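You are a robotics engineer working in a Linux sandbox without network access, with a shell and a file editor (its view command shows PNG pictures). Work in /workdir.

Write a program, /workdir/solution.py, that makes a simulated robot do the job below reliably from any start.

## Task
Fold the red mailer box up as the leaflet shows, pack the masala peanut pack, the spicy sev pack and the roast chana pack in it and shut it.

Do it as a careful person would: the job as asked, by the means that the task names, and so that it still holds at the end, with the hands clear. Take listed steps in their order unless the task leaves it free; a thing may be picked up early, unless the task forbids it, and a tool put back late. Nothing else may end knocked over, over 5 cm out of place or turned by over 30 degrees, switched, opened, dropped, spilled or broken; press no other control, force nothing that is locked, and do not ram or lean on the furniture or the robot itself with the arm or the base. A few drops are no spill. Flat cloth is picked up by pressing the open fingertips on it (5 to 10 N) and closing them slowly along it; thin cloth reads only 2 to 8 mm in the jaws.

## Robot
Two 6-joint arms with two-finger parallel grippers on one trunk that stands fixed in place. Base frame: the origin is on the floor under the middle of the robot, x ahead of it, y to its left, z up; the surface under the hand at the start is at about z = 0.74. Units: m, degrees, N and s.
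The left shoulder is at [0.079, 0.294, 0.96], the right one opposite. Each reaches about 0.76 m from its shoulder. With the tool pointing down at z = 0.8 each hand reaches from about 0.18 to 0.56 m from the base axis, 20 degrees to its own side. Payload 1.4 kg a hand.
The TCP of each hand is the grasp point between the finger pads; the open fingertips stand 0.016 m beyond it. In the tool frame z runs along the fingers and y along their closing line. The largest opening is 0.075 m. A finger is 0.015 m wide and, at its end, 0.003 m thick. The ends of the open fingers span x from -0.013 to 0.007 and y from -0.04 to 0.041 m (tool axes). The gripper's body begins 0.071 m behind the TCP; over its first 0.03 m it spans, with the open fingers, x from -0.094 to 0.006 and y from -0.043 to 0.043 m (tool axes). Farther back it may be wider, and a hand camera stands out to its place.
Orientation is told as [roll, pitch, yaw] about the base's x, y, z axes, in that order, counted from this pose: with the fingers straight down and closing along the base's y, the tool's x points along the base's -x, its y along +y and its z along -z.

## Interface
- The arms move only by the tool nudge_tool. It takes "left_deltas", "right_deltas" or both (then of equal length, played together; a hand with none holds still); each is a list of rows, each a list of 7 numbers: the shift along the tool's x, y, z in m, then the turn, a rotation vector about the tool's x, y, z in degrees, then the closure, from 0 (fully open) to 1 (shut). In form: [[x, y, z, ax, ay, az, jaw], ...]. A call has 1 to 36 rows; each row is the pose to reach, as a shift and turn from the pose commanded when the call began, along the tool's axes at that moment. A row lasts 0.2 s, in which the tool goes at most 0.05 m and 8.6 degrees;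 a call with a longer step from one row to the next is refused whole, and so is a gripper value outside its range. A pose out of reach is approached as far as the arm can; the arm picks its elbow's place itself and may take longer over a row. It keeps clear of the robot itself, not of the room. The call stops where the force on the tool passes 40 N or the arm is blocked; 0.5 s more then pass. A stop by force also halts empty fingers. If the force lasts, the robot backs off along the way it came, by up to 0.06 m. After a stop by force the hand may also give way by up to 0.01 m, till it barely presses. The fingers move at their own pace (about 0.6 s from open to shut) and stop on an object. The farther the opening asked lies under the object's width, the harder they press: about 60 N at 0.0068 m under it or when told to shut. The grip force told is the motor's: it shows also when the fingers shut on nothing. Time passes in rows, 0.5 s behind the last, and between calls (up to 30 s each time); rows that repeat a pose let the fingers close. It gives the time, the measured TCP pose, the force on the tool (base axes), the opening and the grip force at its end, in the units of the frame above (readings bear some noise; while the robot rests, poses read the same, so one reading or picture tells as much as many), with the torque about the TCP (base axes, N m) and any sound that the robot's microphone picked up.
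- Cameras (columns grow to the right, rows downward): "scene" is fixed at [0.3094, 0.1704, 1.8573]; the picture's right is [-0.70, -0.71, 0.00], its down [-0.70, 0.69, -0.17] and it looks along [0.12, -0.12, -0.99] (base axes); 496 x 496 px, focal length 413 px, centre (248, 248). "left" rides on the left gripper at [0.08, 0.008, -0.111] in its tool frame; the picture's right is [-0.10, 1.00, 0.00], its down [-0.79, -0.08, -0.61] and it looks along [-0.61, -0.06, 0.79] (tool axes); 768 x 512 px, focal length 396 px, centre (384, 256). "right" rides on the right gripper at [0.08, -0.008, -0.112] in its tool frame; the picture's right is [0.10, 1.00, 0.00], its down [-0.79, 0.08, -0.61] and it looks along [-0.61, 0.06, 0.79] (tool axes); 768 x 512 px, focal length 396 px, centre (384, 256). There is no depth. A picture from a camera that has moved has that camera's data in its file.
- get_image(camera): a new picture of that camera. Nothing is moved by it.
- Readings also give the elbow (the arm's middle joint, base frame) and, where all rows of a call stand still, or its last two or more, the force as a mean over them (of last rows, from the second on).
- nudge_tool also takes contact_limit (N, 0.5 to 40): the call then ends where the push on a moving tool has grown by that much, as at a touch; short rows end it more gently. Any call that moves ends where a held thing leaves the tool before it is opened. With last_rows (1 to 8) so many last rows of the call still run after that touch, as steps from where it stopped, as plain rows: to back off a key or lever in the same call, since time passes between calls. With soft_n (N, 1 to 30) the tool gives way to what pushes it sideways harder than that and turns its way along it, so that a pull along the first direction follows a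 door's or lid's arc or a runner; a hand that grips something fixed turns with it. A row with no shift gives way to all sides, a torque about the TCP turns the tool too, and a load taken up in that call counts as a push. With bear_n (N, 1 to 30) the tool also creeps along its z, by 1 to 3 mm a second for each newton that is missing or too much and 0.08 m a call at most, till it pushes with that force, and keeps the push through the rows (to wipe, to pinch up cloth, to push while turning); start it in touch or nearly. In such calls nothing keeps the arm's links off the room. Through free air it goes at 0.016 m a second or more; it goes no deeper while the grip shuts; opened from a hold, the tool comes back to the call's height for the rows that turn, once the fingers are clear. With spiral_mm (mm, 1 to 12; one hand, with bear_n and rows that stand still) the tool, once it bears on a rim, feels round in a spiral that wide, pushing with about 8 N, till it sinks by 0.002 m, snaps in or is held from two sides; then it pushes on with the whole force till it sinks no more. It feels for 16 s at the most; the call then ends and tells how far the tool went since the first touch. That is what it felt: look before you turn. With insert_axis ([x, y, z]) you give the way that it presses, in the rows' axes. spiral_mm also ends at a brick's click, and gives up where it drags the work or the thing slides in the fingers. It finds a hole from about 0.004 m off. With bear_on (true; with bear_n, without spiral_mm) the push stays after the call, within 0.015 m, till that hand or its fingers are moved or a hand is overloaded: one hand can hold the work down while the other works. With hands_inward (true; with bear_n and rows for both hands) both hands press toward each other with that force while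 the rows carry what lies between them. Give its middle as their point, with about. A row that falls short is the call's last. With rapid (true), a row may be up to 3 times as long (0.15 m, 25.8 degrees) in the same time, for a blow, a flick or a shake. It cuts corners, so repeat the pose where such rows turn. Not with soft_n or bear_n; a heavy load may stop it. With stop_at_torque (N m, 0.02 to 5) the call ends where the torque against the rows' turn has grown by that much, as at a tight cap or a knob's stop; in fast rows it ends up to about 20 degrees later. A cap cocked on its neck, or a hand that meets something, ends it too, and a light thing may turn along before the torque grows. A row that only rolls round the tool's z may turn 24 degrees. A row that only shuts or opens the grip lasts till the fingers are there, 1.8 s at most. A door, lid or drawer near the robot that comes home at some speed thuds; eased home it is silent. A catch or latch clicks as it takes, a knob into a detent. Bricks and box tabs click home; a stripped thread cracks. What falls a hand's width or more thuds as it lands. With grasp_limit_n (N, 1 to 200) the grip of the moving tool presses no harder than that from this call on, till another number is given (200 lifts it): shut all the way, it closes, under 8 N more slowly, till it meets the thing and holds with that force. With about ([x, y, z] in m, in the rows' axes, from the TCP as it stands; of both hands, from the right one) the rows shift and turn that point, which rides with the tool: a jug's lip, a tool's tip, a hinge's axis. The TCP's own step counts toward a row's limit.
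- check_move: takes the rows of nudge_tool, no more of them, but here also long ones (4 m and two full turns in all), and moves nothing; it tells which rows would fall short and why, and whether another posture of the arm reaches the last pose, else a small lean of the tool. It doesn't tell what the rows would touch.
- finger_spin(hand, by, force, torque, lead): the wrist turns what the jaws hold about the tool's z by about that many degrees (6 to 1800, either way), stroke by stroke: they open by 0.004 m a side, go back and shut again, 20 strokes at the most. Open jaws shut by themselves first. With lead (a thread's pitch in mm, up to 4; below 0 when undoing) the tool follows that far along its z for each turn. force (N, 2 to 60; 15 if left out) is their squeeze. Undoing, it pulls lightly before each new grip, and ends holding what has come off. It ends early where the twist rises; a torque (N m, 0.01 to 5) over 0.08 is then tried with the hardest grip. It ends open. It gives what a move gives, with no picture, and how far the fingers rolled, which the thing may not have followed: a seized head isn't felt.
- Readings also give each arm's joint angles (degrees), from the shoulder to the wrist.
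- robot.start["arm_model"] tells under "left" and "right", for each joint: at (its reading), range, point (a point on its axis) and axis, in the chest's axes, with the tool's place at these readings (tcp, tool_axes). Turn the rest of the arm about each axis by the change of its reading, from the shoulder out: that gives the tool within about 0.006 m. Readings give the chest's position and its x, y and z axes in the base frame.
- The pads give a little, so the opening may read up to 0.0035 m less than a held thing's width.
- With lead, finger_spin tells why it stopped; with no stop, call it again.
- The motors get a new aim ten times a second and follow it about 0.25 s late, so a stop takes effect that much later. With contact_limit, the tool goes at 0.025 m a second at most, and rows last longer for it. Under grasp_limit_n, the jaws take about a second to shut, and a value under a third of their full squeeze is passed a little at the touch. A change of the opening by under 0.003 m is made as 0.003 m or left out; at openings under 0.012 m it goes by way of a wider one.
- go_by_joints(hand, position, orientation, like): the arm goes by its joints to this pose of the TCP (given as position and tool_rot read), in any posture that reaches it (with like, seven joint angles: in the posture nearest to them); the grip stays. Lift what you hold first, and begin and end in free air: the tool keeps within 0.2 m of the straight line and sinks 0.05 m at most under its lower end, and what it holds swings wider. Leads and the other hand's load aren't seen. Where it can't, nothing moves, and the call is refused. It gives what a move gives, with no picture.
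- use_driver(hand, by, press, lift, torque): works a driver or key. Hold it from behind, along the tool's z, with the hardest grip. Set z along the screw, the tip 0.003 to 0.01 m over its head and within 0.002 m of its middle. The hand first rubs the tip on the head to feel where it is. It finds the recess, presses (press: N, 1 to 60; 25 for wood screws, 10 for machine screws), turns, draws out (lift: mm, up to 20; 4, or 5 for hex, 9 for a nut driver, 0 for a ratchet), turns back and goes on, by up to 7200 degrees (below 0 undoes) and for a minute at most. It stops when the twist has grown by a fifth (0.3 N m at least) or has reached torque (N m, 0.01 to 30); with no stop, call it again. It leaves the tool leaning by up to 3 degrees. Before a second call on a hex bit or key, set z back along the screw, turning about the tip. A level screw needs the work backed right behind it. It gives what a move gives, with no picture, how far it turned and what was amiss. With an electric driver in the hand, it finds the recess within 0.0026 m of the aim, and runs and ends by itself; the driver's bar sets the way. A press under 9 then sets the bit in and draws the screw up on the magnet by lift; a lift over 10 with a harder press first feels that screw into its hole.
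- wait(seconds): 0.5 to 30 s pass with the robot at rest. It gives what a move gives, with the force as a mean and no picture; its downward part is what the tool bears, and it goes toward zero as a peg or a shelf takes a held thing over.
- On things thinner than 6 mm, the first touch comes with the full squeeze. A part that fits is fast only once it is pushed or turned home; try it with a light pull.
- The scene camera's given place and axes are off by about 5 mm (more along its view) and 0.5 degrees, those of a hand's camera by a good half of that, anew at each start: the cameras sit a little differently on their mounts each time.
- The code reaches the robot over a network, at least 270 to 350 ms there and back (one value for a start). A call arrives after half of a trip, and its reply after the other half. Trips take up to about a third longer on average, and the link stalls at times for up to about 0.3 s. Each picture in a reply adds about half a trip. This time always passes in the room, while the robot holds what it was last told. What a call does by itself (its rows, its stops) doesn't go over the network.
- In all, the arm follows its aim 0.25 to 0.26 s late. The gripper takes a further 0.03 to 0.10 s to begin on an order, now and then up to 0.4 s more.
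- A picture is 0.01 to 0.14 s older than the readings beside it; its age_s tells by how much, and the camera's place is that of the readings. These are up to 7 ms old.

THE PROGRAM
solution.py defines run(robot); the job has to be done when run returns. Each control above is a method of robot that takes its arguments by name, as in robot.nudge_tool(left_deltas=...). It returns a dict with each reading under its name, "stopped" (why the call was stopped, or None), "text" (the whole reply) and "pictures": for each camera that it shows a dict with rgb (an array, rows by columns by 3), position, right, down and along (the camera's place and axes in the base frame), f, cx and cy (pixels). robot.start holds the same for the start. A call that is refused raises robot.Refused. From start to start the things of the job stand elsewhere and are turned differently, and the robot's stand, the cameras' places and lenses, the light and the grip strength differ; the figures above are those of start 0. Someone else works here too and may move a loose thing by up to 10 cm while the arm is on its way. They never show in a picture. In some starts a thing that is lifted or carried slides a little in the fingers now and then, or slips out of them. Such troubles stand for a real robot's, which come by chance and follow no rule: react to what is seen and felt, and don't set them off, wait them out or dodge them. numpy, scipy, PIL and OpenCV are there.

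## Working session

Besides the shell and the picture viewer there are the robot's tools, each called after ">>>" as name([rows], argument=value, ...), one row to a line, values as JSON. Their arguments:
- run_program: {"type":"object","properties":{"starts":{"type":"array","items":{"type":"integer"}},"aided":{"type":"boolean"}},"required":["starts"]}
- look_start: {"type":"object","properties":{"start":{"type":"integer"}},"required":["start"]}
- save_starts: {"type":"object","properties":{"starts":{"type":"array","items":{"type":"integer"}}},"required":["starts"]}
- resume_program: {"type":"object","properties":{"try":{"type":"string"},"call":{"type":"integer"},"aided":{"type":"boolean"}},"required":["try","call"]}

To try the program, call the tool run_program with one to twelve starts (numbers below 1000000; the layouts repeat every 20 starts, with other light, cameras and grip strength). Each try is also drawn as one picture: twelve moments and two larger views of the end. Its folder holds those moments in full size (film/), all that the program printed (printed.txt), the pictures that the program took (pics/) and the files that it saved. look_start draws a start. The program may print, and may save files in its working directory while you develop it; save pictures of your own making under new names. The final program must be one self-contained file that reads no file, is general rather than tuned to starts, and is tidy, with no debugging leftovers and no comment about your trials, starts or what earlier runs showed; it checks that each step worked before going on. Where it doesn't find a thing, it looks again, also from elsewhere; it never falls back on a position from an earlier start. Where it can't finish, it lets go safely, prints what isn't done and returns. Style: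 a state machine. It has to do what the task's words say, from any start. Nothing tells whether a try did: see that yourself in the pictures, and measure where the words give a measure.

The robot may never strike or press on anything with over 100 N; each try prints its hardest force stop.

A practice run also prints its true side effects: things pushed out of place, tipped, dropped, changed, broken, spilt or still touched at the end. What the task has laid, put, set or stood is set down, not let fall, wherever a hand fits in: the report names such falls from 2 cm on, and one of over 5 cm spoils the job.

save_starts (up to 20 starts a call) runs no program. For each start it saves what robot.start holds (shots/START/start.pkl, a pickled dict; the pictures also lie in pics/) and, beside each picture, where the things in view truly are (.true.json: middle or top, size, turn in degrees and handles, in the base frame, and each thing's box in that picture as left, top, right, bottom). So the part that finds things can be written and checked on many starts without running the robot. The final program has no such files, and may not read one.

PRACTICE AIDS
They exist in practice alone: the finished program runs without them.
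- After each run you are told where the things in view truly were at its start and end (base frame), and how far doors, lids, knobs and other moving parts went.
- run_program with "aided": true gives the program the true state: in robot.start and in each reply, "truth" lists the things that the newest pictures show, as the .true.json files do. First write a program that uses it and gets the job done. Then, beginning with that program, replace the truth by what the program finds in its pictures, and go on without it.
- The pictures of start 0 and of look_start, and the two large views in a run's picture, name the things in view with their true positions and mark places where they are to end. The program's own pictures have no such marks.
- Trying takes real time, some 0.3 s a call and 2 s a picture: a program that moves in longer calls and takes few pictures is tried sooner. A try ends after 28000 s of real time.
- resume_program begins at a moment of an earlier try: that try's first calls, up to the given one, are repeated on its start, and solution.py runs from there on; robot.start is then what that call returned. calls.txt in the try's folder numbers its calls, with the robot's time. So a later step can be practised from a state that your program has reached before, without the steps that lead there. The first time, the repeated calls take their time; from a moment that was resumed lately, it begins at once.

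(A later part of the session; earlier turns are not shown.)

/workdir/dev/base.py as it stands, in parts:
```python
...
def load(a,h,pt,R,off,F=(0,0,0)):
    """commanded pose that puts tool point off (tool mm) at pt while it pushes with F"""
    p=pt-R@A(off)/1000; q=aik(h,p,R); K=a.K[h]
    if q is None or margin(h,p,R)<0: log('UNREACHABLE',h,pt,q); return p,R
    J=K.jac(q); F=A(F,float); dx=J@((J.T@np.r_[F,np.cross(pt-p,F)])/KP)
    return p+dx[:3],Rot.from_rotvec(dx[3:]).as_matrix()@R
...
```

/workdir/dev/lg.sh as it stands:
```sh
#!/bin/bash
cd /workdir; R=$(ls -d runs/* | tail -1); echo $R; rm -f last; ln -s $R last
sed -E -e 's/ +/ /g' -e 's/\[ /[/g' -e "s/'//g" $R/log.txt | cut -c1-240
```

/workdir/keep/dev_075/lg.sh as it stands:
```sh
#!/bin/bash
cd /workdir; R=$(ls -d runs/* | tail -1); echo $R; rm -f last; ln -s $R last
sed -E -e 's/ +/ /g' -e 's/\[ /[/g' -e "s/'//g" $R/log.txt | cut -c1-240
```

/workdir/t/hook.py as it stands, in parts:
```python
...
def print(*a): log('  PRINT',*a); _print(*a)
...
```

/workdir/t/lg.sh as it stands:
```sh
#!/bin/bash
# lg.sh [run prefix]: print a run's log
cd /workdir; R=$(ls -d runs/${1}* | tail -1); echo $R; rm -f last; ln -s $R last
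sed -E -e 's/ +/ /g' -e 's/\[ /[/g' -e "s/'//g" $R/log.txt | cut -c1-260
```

```bash
cd /workdir; for s in 11 13 14 16 17 18 19 8; do echo -n "$s: "; t/lg.sh 091_start$s | grep -m1 "^== 14 " | tr '\n' ' '; python - $s <<'E'
import sys,pickle,re
L=pickle.load(open(f'/workdir/runs/091_start{sys.argv[1]}/data.pkl','rb'))['looks']; A={}
for l in L:
    if l['tag'].startswith('shut'): break
    A.update(l['truth'][0])
print({k:round(A[k]) for k in('front','back','lid','tuck','left wing','right wing')},'->',{k:round(v) for k,v in l['truth'][0].items() if k in('lid','tuck','left wing','right wing')})
E
t/lg.sh 091_start$s | grep -m5 -E "^m .*shut:7(17|19|21|22|23)" | sed -E 's/m #[0-9]+ shut:[0-9]+ l//; s/ w.*//' | tr '\n' ' '; echo; done; for r in 090_start12 090_start15 087_start7 087_start9 087_start10; do echo -n "$r"; t/lg.sh $r | grep -E "^m #[0-9]+ shut:[0-9]+ l" | head -6 | tail -5 | sed -E 's/m #[0-9]+ shut:[0-9]+ l//; s/ w.*//' | tr '\n' ' '; echo; done
```

```text
11: == 14 shut the lid #462 t873 real1220 {'front': 90, 'back': 90, 'lid': -30, 'tuck': 49, 'left wing': 86, 'right wing': 89} -> {'left wing': 89, 'right wing': 89, 'tuck': 88, 'lid': 91}
 at[-36 13 158] e[-3 3 -3]  at[-46 15 101] e[-5 5 4]  at[-46 10 79] e[3 0 6]  at[-3 13 71] e[4 3 -1]  at[-7 17 64] e[-1 7 -6] 
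13: == 14 shut the lid #438 t877 real1269 {'front': 90, 'back': 89, 'lid': -40, 'tuck': 49, 'left wing': 89, 'right wing': 85} -> {'left wing': 89, 'right wing': 89, 'lid': 52, 'tuck': 54}
 at[-31 11 161] e[0 1 -1]  at[-45 11 103] e[-5 1 5]  at[-49 5 89] e[-1 -5 16]  at[-8 10 72] e[-2 0 0]  at[-9 12 70] e[-3 2 0] 
14: == 14 shut the lid #456 t886 real1258 {'front': 90, 'back': 90, 'lid': -33, 'tuck': 50, 'left wing': 90, 'right wing': 86} -> {'left wing': 90, 'right wing': 88, 'lid': 53, 'tuck': 48}
 at[-35 11 160] e[-3 1 -1]  at[-46 14 98] e[-6 4 0]  at[-50 15 77] e[-2 5 4]  at[-6 14 74] e[0 4 2]  at[-8 15 72] e[-2 5 2] 
16: == 14 shut the lid #512 t1001 real1373 {'front': 89, 'back': 89, 'lid': -36, 'tuck': 51, 'left wing': 90, 'right wing': 84} -> {'left wing': 90, 'right wing': 89, 'tuck': 49, 'lid': 53}
 at[-41 13 160] e[-9 3 -1]  at[-41 20 97] e[0 10 0]  at[-45 20 76] e[3 10 3]  at[-7 16 75] e[-1 6 2]  at[-9 17 72] e[-3 7 2] 
17: == 14 shut the lid #452 t881 real1217 {'front': 90, 'back': 90, 'lid': -34, 'tuck': 48, 'left wing': 100, 'right wing': 98} -> {'left wing': 101, 'right wing': 101, 'tuck': 99, 'lid': 79}
 at[-33 11 160] e[-2 1 -1]  at[-43 12 103] e[-3 2 5]  at[-44 9 82] e[4 -1 8]  at[3 10 79] e[9 0 6]  at[1 12 77] e[7 2 7] 
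18: == 14 shut the lid #448 t860 real1236 {'front': 90, 'back': 90, 'lid': -30, 'tuck': 49, 'left wing': 88, 'right wing': 90} -> {'left wing': 89, 'right wing': 90, 'tuck': 97, 'lid': 82}
 at[-32 11 160] e[0 1 -2]  at[-42 12 102] e[-2 2 4]  at[-45 9 78] e[3 -1 5]  at[-1 13 76] e[6 3 3]  at[-2 15 73] e[4 5 3] 
19: == 14 shut the lid #463 t900 real1286 {'front': 90, 'back': 89, 'lid': -39, 'tuck': 49, 'left wing': 100, 'right wing': 85} -> {'left wing': 100, 'tuck': 51, 'right wing': 91, 'lid': 47}
 at[-31 10 164] e[-1 0 1]  at[-40 13 102] e[-1 3 3]  at[-47 13 81] e[1 3 6]  at[-2 12 82] e[3 2 9]  at[-3 13 80] e[2 3 9] 
8: == 14 shut the lid #418 t790 real1129 {'front': 90, 'back': 90, 'lid': -29, 'tuck': 49, 'left wing': 99, 'right wing': 86} -> {'left wing': 100, 'tuck': 56, 'lid': 47, 'right wing': 89}
 at[-31 13 162] e[0 3 0]  at[-44 13 103] e[-4 3 5]  at[-48 8 90] e[0 -2 16]  at[-4 8 79] e[1 -2 6]  at[-5 10 77] e[1 0 7] 
090_start12 at[-35 11 156] e[-1 1 -4]  at[-41 11 101] e[1 1 4]  at[-41 7 83] e[8 -3 10]  at[-7 16 66] e[0 6 -5]  at[-8 18 65] e[-1 8 -5] 
090_start15 at[-34 13 160] e[-2 3 -1]  at[-46 12 102] e[-5 2 5]  at[-47 9 80] e[2 -1 7]  at[-1 12 73] e[5 2 0]  at[-7 17 66] e[-1 7 -4] 
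087_start7 at[-16 9 168] e[15 -1 6]  at[-39 9 105] e[1 -1 7]  at[-43 8 81] e[5 -2 7]  at[-2 11 72] e[4 1 0]  at[-5 15 66] e[1 5 -4] 
087_start9 at[-31 11 161] e[-1 1 -1]  at[-43 11 102] e[-3 1 3]  at[-43 8 80] e[5 -2 6]  at[-5 15 67] e[1 5 -6]  at[-6 17 65] e[0 7 -6] 
087_start10 at[-21 11 166] e[12 1 5]  at[-45 12 102] e[-4 2 5]  at[-49 12 77] e[0 2 4]  at[-4 15 71] e[2 5 -2]  at[-8 18 64] e[-1 8 -6] 
```

```bash
cd /workdir; ls; ls t; wc -l src/*
```

```text
dev
keep
last
pics
runs
shots
solution.py
src
start0
t
ang.py
bench.py
dry.py
dryall.sh
ed.py
g1.py
g2.py
h.py
hook.py
lg.sh
lk.py
mk.sh
p0.py
p1.py
refit.py
s1.py
smoke.py
stray.py
sum.py
wing.py
zoom.py
  308 src/a_arms.py
   80 src/b_box.py
  467 src/c_see.py
  783 src/d_job.py
 1638 total
```

```bash
cd /workdir; sed -n 1,270p src/d_job.py
```

```text
# ------------------------------------------------------------------------------- ways to stand

OTHER = {'left': 'right', 'right': 'left'}
HOME = {'left': Aim((390, 440, 945), tool(-62, 62), gap=OPEN), 'right': Aim((330, -215, 945), tool(62, 60), gap=OPEN)}

# Where the box is put so that the arms reach what they fold: x, y and yaw.
TURNING_PLACE = vec(390, 190)
WALL_POSE = vec(410, 114, 93)
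SIDE_POSE = {'left': vec(400, 190, 12), 'right': vec(375, 190, -3)}
FLAP_POSE = {'left': vec(412, 70, 28), 'right': vec(415, 140, -20)}

# Views of the flat blank from which an arm's errors show best: azimuth, slope, roll and distance.
SURVEY = {'left': ((-80, 55, -20, 370), (-100, 95, 20, 310), (-10, 90, 0, 310), (100, 110, 10, 320)),
          'right': ((90, 55, 0, 390), (60, 50, -90, 340), (50, 70, -20, 320), (110, 35, 90, 370))}
PLACES_IN_BOX = dict(zip(TINTS, (33, -33, 0)))


def gaze(point, azimuth, slope, roll, distance):
    """The aim at which a hand's camera has the point in view, clear of the fingers."""
    return Aim(point, tool(azimuth, slope, roll), vec(80, 0, -111) + distance * vec(-sind(26), 0, cosd(26)), gap=OPEN)


def steep(hand, points):
    """The steepest way in which the hand easily points at all these places."""
    azimuth = heading(np.mean(points, 0) - foot(hand))
    for slope in range(85, 34, -5):
        if all(leeway(hand, Aim(p + z * EZ, tool(azimuth, slope))) > 14 for p in points for z in (0, 40)):
            return tool(azimuth, slope)
    raise Trouble(f'the box is beyond the reach of the {hand} hand')


def scoop(hand, lean, tilt=24, yaw=0):
    """The tool as it comes at the hand's wall from outside, leaning back to get under it."""
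    return rot(EZ, SIDE[hand] * yaw) @ rot(EY, SIDE[hand] * lean) @ tool(-90, 90 - tilt)


def lower_pad(hand):
    return vec(5, SIDE[hand] * OPEN / 2, 16)


def pack_grip(place, yaw):
    """The turn with the least sideways lean in which the right hand reaches a lying pack."""
    choices = []
    for azimuth, cost in ((yaw % 180, 0), (yaw % 180 - 180, 12)):
        along = vec(cosd(azimuth), sind(azimuth), 0)
        outward = np.sign(np.cross(along, EZ) @ (place - foot('right')))
        for lean in range(0, 50, 3):
            R = rot(along, -outward * lean) @ tool(azimuth, 65)
            if all(leeway('right', Aim(place + z * EZ, R)) > 8 for z in (0, 80)):
                choices.append((lean + cost, R))
    if not choices:
        raise Trouble('a pack lies out of reach')
    return min(choices, key=lambda choice: choice[0])[1]


def require(condition, complaint):
    if not condition:
        raise Trouble(complaint)


class Job:
    """The moves that fold and pack the box; each step begins and ends with both hands free."""

    def __init__(self, robot):
        self.arms, self.box = Arms(robot), Box(0, 0, 0)
        self.eyes = Eyes(robot, self.arms, self.box)
        self.found, self.pressed, self.packed, self.repeats = False, set(), set(), 0

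    # ---- what has been seen and heard

    def is_at(self, pose, within):
        return np.linalg.norm((self.box.pose - pose) * (1, 1, 1.5)) < within

    def is_folded(self, **least):
        return all(self.box.angles[name.replace('_', ' ')] > angle for name, angle in least.items())

    def is_closed(self, side):
        outer, top, inner = (self.box.angles[f'{side} {part}'] for part in ('outer', 'top', 'inner'))
        return self.is_locked(side) or (outer > 80 and top + inner > 165)

    def is_locked(self, side):
        return self.arms.clicks >= (2 if side == 'left' else 4)

    def is_shut(self):
        return self.box.angles['back'] + self.box.angles['lid'] > 175 and self.is_folded(tuck=75)

    # ---- small moves

    def park(self, *hands):
        self.arms.swing(**{hand: [HOME[hand]] for hand in hands or HANDS})

    def inspect(self, slip=5):
        self.park()
        if self.found:
            self.eyes.look('scene', *HANDS, slip=slip)

    def confirm(self, hand):
        require(self.eyes.look('scene', hand) < 15, 'the box has been moved')

    def hover(self, hand, *aims):
        """Go to a place above the box and make sure that the box is still where it was."""
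        self.arms.swing(**{hand: aims})
        self.confirm(hand)

    def press(self, force, confirm=False, **spots):
        """Set the shut fingertips down and lean on them."""
        arms = self.arms
        arms.swing(**{hand: [aim.shifted(45 * EZ, gap=0)] for hand, aim in spots.items()})
        if confirm:
            self.confirm(next(iter(spots)))
        arms.play({hand: [aim.shifted(12 * EZ), aim.shifted(-4 * EZ, push=-EZ, pace=4)]
                   for hand, aim in spots.items()}, pace=15)
        for share in (0.5, 1):
            arms.play({hand: [arms.here(hand, push=-share * force * EZ)] for hand in spots}, pace=12)

    def lift(self, *hands, by=45):
        """Take the weight off the fingertips and raise them."""
        self.arms.play({hand: [self.arms.here(hand).shifted(z * EZ) for z in (0, 12, by)] for hand in hands}, pace=20)

    def lean(self, hand, force, pace=12):
        self.arms.move(hand, self.arms.here(hand, push=-force * EZ), pace=pace)

    def pinch(self, hand, force):
        self.arms.jaws(hand, 0, force)
        require(self.arms.width(hand) > 1, f'the {hand} hand has missed the card')

    def let_go(self, hand):
        self.lean(hand, 0, 15)
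        self.arms.jaws(hand, 30)
        clear = self.arms.aim[hand].shifted(70 * EZ)
        self.arms.move(hand, clear, clear.shifted(self.box.R @ vec(-20, SIDE[hand] * 45, 35)))

    def back_off(self):
        """After trouble: let go, draw the hands out and up, and look at the box afresh."""
        arms, eyes = self.arms, self.eyes
        for hand in HANDS:
            arms.settle(hand)
            arms.jaws(hand, min(OPEN, max(arms.width(hand) + 10, 15)))
        for hand in HANDS:
            here = arms.here(hand)
            out = here.shifted(-50 * here.R[:, 2])
            arms.move(hand, out, out.shifted(max(0, TABLE + 200 - out.point[2]) * EZ), pace=20)
        eyes.doubt.update({name: max(doubt, 12) for name, doubt in eyes.doubt.items() if doubt > 2})
        self.inspect(slip=15)

    # ---- finding the box and bringing it where it is needed

    def find_blank(self):
        self.park()
        for camera in ('scene', *HANDS):
            try:
                return self.eyes.find_blank(camera)
            except Trouble:
                continue
        raise Trouble('no camera shows the flat box')

    def survey(self):
        """Look at the blank from all round, which shows how each arm and its camera are off."""
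        self.find_blank()
        for hand in HANDS:
            views = []
            for view in SURVEY[hand]:
                aim = gaze(self.box.origin, *view)
                if leeway(hand, aim) > 2:
                    self.arms.swing(**{hand: [aim]})
                    self.eyes.look(hand, slip=8)
                    views.append(self.eyes.views[hand])
            require(views, f'the box is beyond the reach of the {hand} hand')
            self.eyes.find_fingers(views)
            self.park(hand)
        self.found = True

    def shove(self, poses):
        """Slide and turn the flat blank through these poses under two pressing fingertips."""
        box = self.box
        poses = np.vstack([box.pose] + [np.linspace(a, b, 2 + int(np.linalg.norm((b - a) * (1, 1, 2)) / 20))[1:]
                                        for a, b in zip([box.pose] + poses, poses)])
        grip = rot(EZ, -(box.pose[2] + poses[-1, 2]) / 2) @ vec(0, 105, 0)
        tracks = {hand: np.array([Box(*pose).world(SIDE[hand] * grip + CARD * EZ) for pose in poses])
                  for hand in HANDS}
        self.press(12, True, **{hand: Aim(track[0], steep(hand, track)) for hand, track in tracks.items()})
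        self.arms.play({hand: [self.arms.aim[hand].shifted((p - track[0]), push=12 * (0.5 * unit(way) - EZ))
                               for p, way in zip(track, np.gradient(track, axis=0))]
                        for hand, track in tracks.items()}, pace=60)
        self.lift(*HANDS)
        box.place(*poses[-1])
        self.eyes.look('scene', 'left', slip=20)

    def place_blank(self):
        """Turn the blank in strokes, clear of the tray, till its lid points to the left."""
        for _ in range(6):
            if self.is_at(WALL_POSE, 14):
                return
            now, left = self.box.pose[2], WALL_POSE[2] - self.box.pose[2]
            then = now + np.clip(left + np.clip(left, -5, 5), -55, 55)
            poses = [vec(*TURNING_PLACE, now + 1), vec(*TURNING_PLACE, min(then, 80))] if now < 70 else []
            self.shove(poses + [vec(*WALL_POSE[:2], then)] * int(then > 80))

    def carry(self, hand, goal):
        """Slide the box to a pose by the wall that the hand pinches."""
        box, held = self.box, self.arms.aim[hand]
        grip, R = box.local(held.point), box.R.T @ held.R
        self.arms.move(hand, *[Box(*pose).aim(grip, R) for pose in np.linspace(box.pose, goal, 7)[1:]],
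                       pace=25, bend=6)
        box.place(*goal)
        self.eyes.look('scene', OTHER[hand], slip=10, tilt=1)

    def carry_by_front(self, pose):
        arms, box, R, grip = self.arms, self.box, rot(EY, -11) @ tool(-90, 84), vec(-64, 25, 38)
        over = [box.aim((130, 0, 270), tool(-90, 60))] * int(box.pose[2] > 45)
        self.hover('left', *over, box.aim(grip + (10, 0, 190), tool(-90, 66)), box.aim(grip + (-8, 0, 120), R, gap=60))
        arms.move('left', box.aim(grip + (-8, 0, 45), R), box.aim(grip, R), pace=20)
        self.pinch('left', 25)
        self.eyes.expect({'front': 78}, 6)
        self.carry('left', pose)
        arms.jaws('left', 38)
        arms.move('left', box.aim(grip + (-15, 0, 90), R), box.aim(grip + (-10, 60, 170), R))
        if pose[2] > 45:
            arms.swing(left=[box.aim((130, 0, 270), tool(-90, 60))])

    def at_side(self, hand, z, **more):
        """The aim that has a finger on either side of the hand's side wall."""
        return self.box.aim((8, SIDE[hand] * 89.7, z), tool(0, 65), **more)

    def straddle(self, hand, z):
        aside = self.box.R @ vec(-30, SIDE[hand] * 20, 0)
        self.hover(hand, self.at_side(hand, 170, gap=38).shifted(aside), self.at_side(hand, 95, gap=38))
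        self.arms.move(hand, self.at_side(hand, 60), self.at_side(hand, z), pace=20)

    def carry_by_side(self, pose):
        self.straddle('left', 27)
        self.pinch('left', 40)
        self.carry('left', pose)

    def bring_box(self, pose):
        """See to it that the box stands at a pose, by the means that its shape allows."""
        if pose is None or self.is_at(pose, 28):
            return
        if self.is_closed('left'):
            self.carry_by_side(pose)
            self.let_go('left')
        elif self.is_folded(front=55):
            self.carry_by_front(pose)
        else:
            self.place_blank()
        self.inspect()
        require(self.is_at(pose, 40), 'the box does not go where it is needed')

    # ---- front and back wall

    def round_wall(self, hand, angle, radius, push=0, lean=52, gap=0):
        """The aim that has the fingertip behind the hand's wall when that stands at an angle."""
        out = SIDE[hand] * EX
        along, normal = out * cosd(angle) + EZ * sind(angle), EZ * cosd(angle) - out * sind(angle)
        return self.box.aim(HALF_X * out + (0, 20, CARD / 2) + radius * along - 4 * normal, scoop(hand, lean),
                            push * normal, at=lower_pad(hand) if gap else TIP, gap=gap)

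    def wall_angle(self, hand):
        """The angle of the hand's wall, from where the fingertip behind it is."""
        x, _, z = self.box.local(self.arms.where(hand)) * (SIDE[hand], 1, 1) - (HALF_X, 0, CARD / 2)
        return (heading((x, z)) + np.degrees(4 / max(np.hypot(x, z), 10))) % 360

    def drive(self, hand, first, last, aim, push):
        """Sweep a wall up to an angle, pushing harder for as long as the finger lags; return the push."""
        for _ in range(4):
            angles = np.linspace(first, last, int(abs(last - first) / 12) + 2)[1:]
            self.arms.move(hand, *[aim(angle, push) for angle in angles], pace=18)
            first = self.wall_angle(hand)
```

```bash
cd /workdir; sed -n 270,540p src/d_job.py
```

```text
            first = self.wall_angle(hand)
            if last - first < 5 or push >= 12:
                break
            push = min(12, push + 0.16 * (last - first))
        return push

    def overfold(self, hand, first, push, forces, goal, radius):
        """Fold a wall so far over the base that it springs back to upright."""
        def aim(angle, push, radius=52):
            return self.round_wall(hand, angle, radius, push, np.interp(angle, (90, 150), (52, 30)))

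        self.drive(hand, first, 126, aim, push)
        for force in forces:
            self.arms.move(hand, aim(min(self.wall_angle(hand) + 5, 160), force, radius), pace=10)
            if self.wall_angle(hand) > goal + 3 * self.repeats:
                break
        self.arms.move(hand, aim(140, 0), aim(115, 0), self.round_wall(hand, 80, 60),
                       self.round_wall(hand, 50, 110), pace=20)

    def feel_table(self, point, R):
        """Touch the table with the left hand's lower pad, and return the height that it reads there."""
        def aim(z, **more):
            return self.box.aim(point + z * EZ, R, at=lower_pad('left'), **more)

        self.arms.swing(left=[aim(45, gap=OPEN)])
        self.arms.move('left', aim(12), aim(-4, push=-EZ, pace=4), pace=15, rest=1)
        return self.box.local(self.arms.where('left'))[2] * EZ

    def tuck_edge(self, angles=()):
        R, t = self.box.panel('tuck', angles)
        return R @ vec(289, 20, 0) + t

    def flick(self):
        """Lift the tuck flap's edge by friction on one corner of a pad, so far that it stays up a little."""
        arms, box, pad, edge = self.arms, self.box, lower_pad('left'), self.tuck_edge()
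        level = self.feel_table(edge * (1, 1, 0) + 14 * EX, scoop('left', 10, 24, 13))
        arms.move('left', box.aim(edge * (1, 1, 0) + level, scoop('left', 10, 24, 13), (-8, 0, -1.5), at=pad), pace=7)
        beside, aims = box.local(arms.where('left')) - edge, []
        for back, lid, tuck, lift in ((3, 5, 3, 1), (5, 11, 6, 1.6), (6, 19, 8, 2.2), (6, 27, 8, 2.5)):
            angles = {'back': back, 'lid': lid, 'tuck': tuck}
            R, push = scoop('left', 10 + 0.3 * (back + lid + tuck), 24, 13), box.panel('tuck', angles)[0] @ (-8, 0, lift)
            aims.append(box.aim(self.tuck_edge(angles) + beside, R, push, at=pad))
        self.eyes.expect({'back': 0}, 1)
        self.eyes.expect({'lid': 6, 'tuck': 0}, 5)
        if beside[0] > -14:
            arms.move('left', *aims)
        here = box.local(arms.where('left'))
        arms.move('left', box.aim(here, scoop('left', 25), at=pad),
                  box.aim((330, 20, max(0.7 * here[2], 30)), scoop('left', 35), at=pad))
        self.eyes.look('scene', 'left')

    def raise_lid(self, first, last, radius):
        """With the lower finger under the tuck flap, swing the lid and the back wall up."""
        self.arms.move('left', *[self.round_wall('left', angle, np.interp(angle, (15, 50), radius), 1.2, 55, OPEN)
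                                 for angle in np.linspace(first, last, int((last - first) / 12) + 1)], pace=25)

    def prop_lid(self):
        """Bend the back crease so that the lid stands off the table."""
        arms, box = self.arms, self.box
        self.press(23, True, right=box.aim((-30, 20, CARD), scoop('right', 30, 15)))
        for _ in range(4):
            if self.tuck_edge()[2] < 7:
                self.flick()
        require(self.tuck_edge()[2] > 5, 'the tuck flap does not come off the table')
        level = self.feel_table(vec(309, 20, 0), scoop('left', 57))
        level += np.clip(self.tuck_edge()[2] / 2 - 3, 0.5, 10) * EZ
        arms.move('left', *[box.aim(vec(x, 20, 0) + level, scoop('left', 57), at=lower_pad('left'))
                            for x in (309, 260)], pace=8)
        self.eyes.expect({'back': 14, 'lid': 9}, 7)
        self.raise_lid(8, 58 + 4 * self.repeats, (200, 200))
        arms.move('left', *[self.round_wall('left', angle, radius, gap=OPEN)
                            for angle, radius in ((35, 205), (20, 220), (20, 255), (35, 275))])
        self.lift('right')

    def scoop_front(self):
        """Tip the blank over its propped back wall, get under the front wall and raise it."""
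        arms, box = self.arms, self.box

        def aim(angle, radius, push=0):
            return self.round_wall('right', angle, radius, push, gap=OPEN)

        spot, R = box.panel('back')[0] @ vec(45, 20, 0) + HALF_X * EX, scoop('left', 5, 15)
        self.hover('left', box.aim(spot + 90 * EZ, R, gap=0))
        arms.move('left', box.aim(spot + 12 * EZ, R), box.aim((*spot[:2], 4), R, -5 * EZ, pace=6))
        arms.swing(right=[aim(25, 130)])
        arms.move('right', aim(11, 82), aim(16, 45), pace=20)
        self.lift('left', by=60)
        self.press(24, left=box.aim((20, 10, CARD), scoop('left', 36, 15)))
        self.eyes.expect({'front': 86, 'left front ear': -25, 'right front ear': -25})
        push = self.drive('right', 16, 72, lambda angle, push: aim(angle, 48, push * min(1, angle / 30)), 6)
        arms.move('right', aim(45, 50), aim(24, 70), aim(24, 95))
        return push

    def fold_front(self):
        arms, box = self.arms, self.box
        if self.is_folded(front=25):
            push = 5.5
            self.press(24, True, left=box.aim((20, 10, CARD), scoop('left', 36, 15)))
            self.eyes.expect({'front': 86, 'left front ear': -25, 'right front ear': -25})
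            arms.swing(right=[self.round_wall('right', 25, 130)])
        else:
            push = self.scoop_front() - 1
        arms.move('right', self.round_wall('right', 24, 95, lean=48), self.round_wall('right', 22, 58, lean=50))
        self.overfold('right', 25, push, (10, 13, 16, 19, 22, 25), 154, 52)
        self.lift('left', by=90)

    def fold_back(self):
        """Fold the back wall, while the right hand holds the base down and leans out of the lid's way."""
        arms, box, eyes, angle = self.arms, self.box, self.eyes, self.box.angles['back']

        def leaning(lean, force):
            return upright.but(R=box.R @ scoop('right', lean, 15), push=-force * EZ)

        arms.swing(left=[self.round_wall('left', min(angle, 40), 275, gap=OPEN)])
        self.hover('right', box.aim((-100, 20, 150), scoop('right', 20, 15), gap=0),
                   box.aim((-18, 0, 95), scoop('right', 4, 15)))
        self.press(24, right=box.aim((-18, 0, CARD), scoop('right', 0, 15)))
        upright = arms.aim['right']
        eyes.expect({'front': 66, 'left front ear': -15, 'right front ear': -15}, 10)
        arms.move('right', leaning(32, 24))
        eyes.look('scene', 'left')
        eyes.expect({'back': 85, 'lid': -35, 'left back ear': -38, 'right back ear': -38})
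        eyes.expect({'front': 70, 'left front ear': -16, 'right front ear': -16}, 10)
        if angle < 50:
            slope = max(15, angle + 0.6 * box.angles['lid'])
            arms.move('left', *[self.round_wall('left', slope - 10, radius, 0, 55, OPEN) for radius in (245, 172)])
            self.raise_lid(slope, 110, (172, 184))
            arms.move('left', *[self.round_wall('left', *at, gap=OPEN) for at in ((85, 190), (55, 200), (42, 245))])
        arms.move('left', *[self.round_wall('left', *at, lean=57) for at in ((38, 245), (30, 130), (42, 58))])
        self.overfold('left', 50, 6.5, (14, 19, 23, 26, 29, 32, 34), 163, 59)
        arms.move('right', leaning(32, 15), leaning(40, 15), pace=15, rest=2)
        arms.move('right', leaning(0, 12), bend=5)
        self.lift('right', by=100)
        arms.swing(left=[box.aim((260, 20, 130), scoop('left', 45))])

    # ---- ears and side walls

    def hold_front(self, angle):
        """Pinch the front wall with the right hand, set it to an angle and lean on it."""
        def aim(height, **more):
            wall = rot(EY, angle - 90)
            return self.box.aim(vec(-HALF_X, -55, CARD / 2) + wall @ (height * EZ), wall @ tool(90, 56), **more)

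        self.hover('right', aim(120, gap=52))
        self.arms.move('right', aim(80), aim(32), pace=20)
        self.pinch('right', 30)
        self.lean('right', 15)
        self.eyes.expect({'front': angle}, min(4, self.eyes.doubt['front'] + 1))

    def fold_ear(self, hand, wall):
        """Fold an ear so far in that it springs back to lie along the side."""
        s, end, name = SIDE[hand], 1 if wall == 'back' else -1, f'{hand} {wall} ear'

        def aim(angle, push=0, radius=40, up=0):
            along, normal = vec(-end * sind(angle), s * cosd(angle), 0), vec(-end * cosd(angle), -s * sind(angle), 0)
            if wall == 'back':
                R = tool(-s * np.interp(angle, (-45, 20, 155), (82, 80, 72)), np.interp(angle, (20, 155), (34, 44)),
                         s * np.interp(angle, (10, 120), (-75, 0)))
            else:
                R = tool(-s * np.interp(angle, (-45, 60, 155), (74, 92, 105)), 42)
            return self.box.aim(vec(end * HALF_X, s * 89.8, 22 + up) + radius * along - 4 * normal, R,
                                push * normal, gap=0)

        for _ in range(3):
            if self.box.angles[name] > 70:
                return
            first = min(self.box.angles[name], 0) - (40 if wall == 'back' else 28)
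            start, outward = aim(first, 0, 50), self.box.R @ (s * EY)
            self.eyes.expect({name: 85}, 10)
            self.arms.swing(**{hand: [start.shifted(55 * outward + 40 * EZ, gap=0)]})
            self.arms.move(hand, start.shifted(40 * outward + 8 * EZ), start, pace=25)
            self.arms.move(hand, *[aim(angle, 2.2) for angle in np.linspace(first + 25, 156, 13)], pace=18)
            self.arms.move(hand, aim(130), aim(100), aim(75, 0, 45), aim(60, 0, 95, 25), pace=22)
            self.arms.swing(**{hand: [self.box.aim((0, s * 210, 75), tool(-s * 85, 60), gap=OPEN)]})
            self.eyes.look('scene', hand)
        require(self.box.angles[name] > 70, f'the {name} does not stay in')

    def straighten_walls(self):
        """Nudge the back wall and tilt the held front wall upright, or the side won't close over their ears."""
        arms, box = self.arms, self.box

        def aim(x, y, z=36, push=0):
            return box.aim((x, y, z), tool(-82, 34, -75), -push * EX, gap=0)

        arms.swing(left=[aim(40, 190, 70), aim(90, 150, 45)])
        arms.move('left', aim(85, 76), aim(60, 76, push=3), pace=20, rest=1)
        arms.move('left', aim(80, 76), aim(85, 150, 45), aim(40, 190, 70), pace=20)
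        arms.move('right', arms.aim['right'].turned(box.world((-HALF_X, 0, CARD / 2)), rot(box.R @ EY, 5)))

    def roll_side(self, hand):
        """Raise the side, while the other hand holds the box, and roll it over the ears."""
        arms, box, s, holder = self.arms, self.box, SIDE[hand], OTHER[hand]

        def leaning(lean):
            return rot(EX, -s * lean) @ tool(0, 65)

        def under(outer, top, inner, push, lean, gap):
            R, t = box.panel(f'{hand} inner', {f'{hand} outer': outer, f'{hand} top': top, f'{hand} inner': inner})
            return box.aim(R @ vec(0, s * 210, -5) + t, leaning(lean), push * R[:, 2],
                           at=(0, -s * gap / 2, 16), gap=gap)

        def astride(y, z, gap, angle, push):
            return box.aim((8, s * y, z), leaning(0), push * vec(0, -s * cosd(angle), -sind(angle)),
                           at=(0, -s * gap / 2, 16), gap=gap)

        level = arms.here(holder)
        held = level.but(push=-15 * EZ)
        arms.swing(**{hand: [box.aim((20, s * 275, 70), leaning(52), gap=0)]})
        arms.move(holder, level, level.turned(box.world((0, -s * HALF_Y, 0)), rot(box.R @ EX, s * 13)), pace=15)
        arms.move(hand, box.aim((0, s * 255, 38), leaning(52)), box.aim((0, s * 205, 32), leaning(52)), pace=20)
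        arms.move(holder, level, held, pace=15)
        arms.move(hand, *[under(a, 8, 8, 1.6, np.interp(a, (30, 90), (52, 15)), np.interp(a, (55, 90), (0, OPEN)))
                          for a in np.linspace(25, 90, 6)], pace=20)
        arms.move(hand, *[under(90, top, 13, 2.5, lean, OPEN) for top, lean in ((25, 8), (45, 3), (65, 0))], pace=15)
        arms.move(hand, astride(43, 68, 75, 90, 2.5), astride(44, 52, 72, 110, 2.5), pace=8)
        arms.move(hand, *[astride(*row) for row in (
            (46, 46, 56, 117, 2.5), (51, 36, 47, 130, 2.5), (55, 28, 42, 141, 2.5), (60, 19, 37, 151, 2),
            (66, 11, 31, 159, 2))], pace=4, rest=1)
        arms.move(hand, astride(76, 10, 18, 170, 2), astride(85, 10, 9.6, 180, 0).but(gap=0), pace=4, rest=2)
        arms.move(hand, self.at_side(hand, 12))
        thickness = arms.width(hand)
        arms.jaws(hand, thickness + 14)
        require(6 < thickness < 11, f'the {hand} side does not close')

    def seat_tabs(self, hand):
        """Pinch the side lightly, which brings its tabs over their slots, and draw it down till they click."""
        for height, force in ((30, 9), (22, 9), (30, 14)):
            if not self.is_locked(hand):
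                self.arms.move(hand, self.at_side(hand, height, gap=22), pace=20)
                self.pinch(hand, force)
                self.lean(hand, 10, 8)
                self.lean(hand, 19, 5)
                self.lean(hand, 0, 15)
                self.arms.jaws(hand, 22)
        self.arms.move(hand, self.at_side(hand, 30, gap=30), self.at_side(hand, 110))

    def close_side(self, hand):
        """Fold the ears in, roll the side over them and seat it."""
        if hand == 'left':
            self.hold_front(82)
        else:
            self.carry_by_side(SIDE_POSE['right'])
            self.lean('left', 15)
        self.fold_ear(hand, 'back')
        self.fold_ear(hand, 'front')
        if hand == 'left':
            self.straighten_walls()
        closed = {f'{hand} outer': 90, f'{hand} top': 85, f'{hand} inner': 95,
                  f'{hand} front ear': 90, f'{hand} back ear': 90}
        self.eyes.expect(closed)
        self.eyes.expect({'front': 88, 'back': 88}, 1.5)
        self.roll_side(hand)
        self.eyes.know(closed, 0.5)
        self.seat_tabs(hand)
        self.let_go(OTHER[hand])

    def touch_top(self, hand, aim):
        """Set the fingertips on top of the hand's side; aim gives their aim for a place and height."""
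        self.hover(hand, aim(12, 150).shifted(self.box.R @ vec(-30, 0, 0)), aim(0, 105))
        for across in (0, -5, 5, -10):
            self.arms.move(hand, aim(across, 82), aim(across, 60).but(push=-EZ, pace=4), pace=20, rest=1)
            if self.box.local(self.arms.where(hand))[2] > 64:
                return
            self.arms.move(hand, aim(across, 82), pace=20)
        raise Trouble(f'the top of the {hand} side is not to be felt')

    def press_side(self, hand):
        """Press on top of the side, so that its tabs go all the way home."""
        if not self.is_locked(hand):
            self.straddle(hand, 30)
            self.seat_tabs(hand)
```

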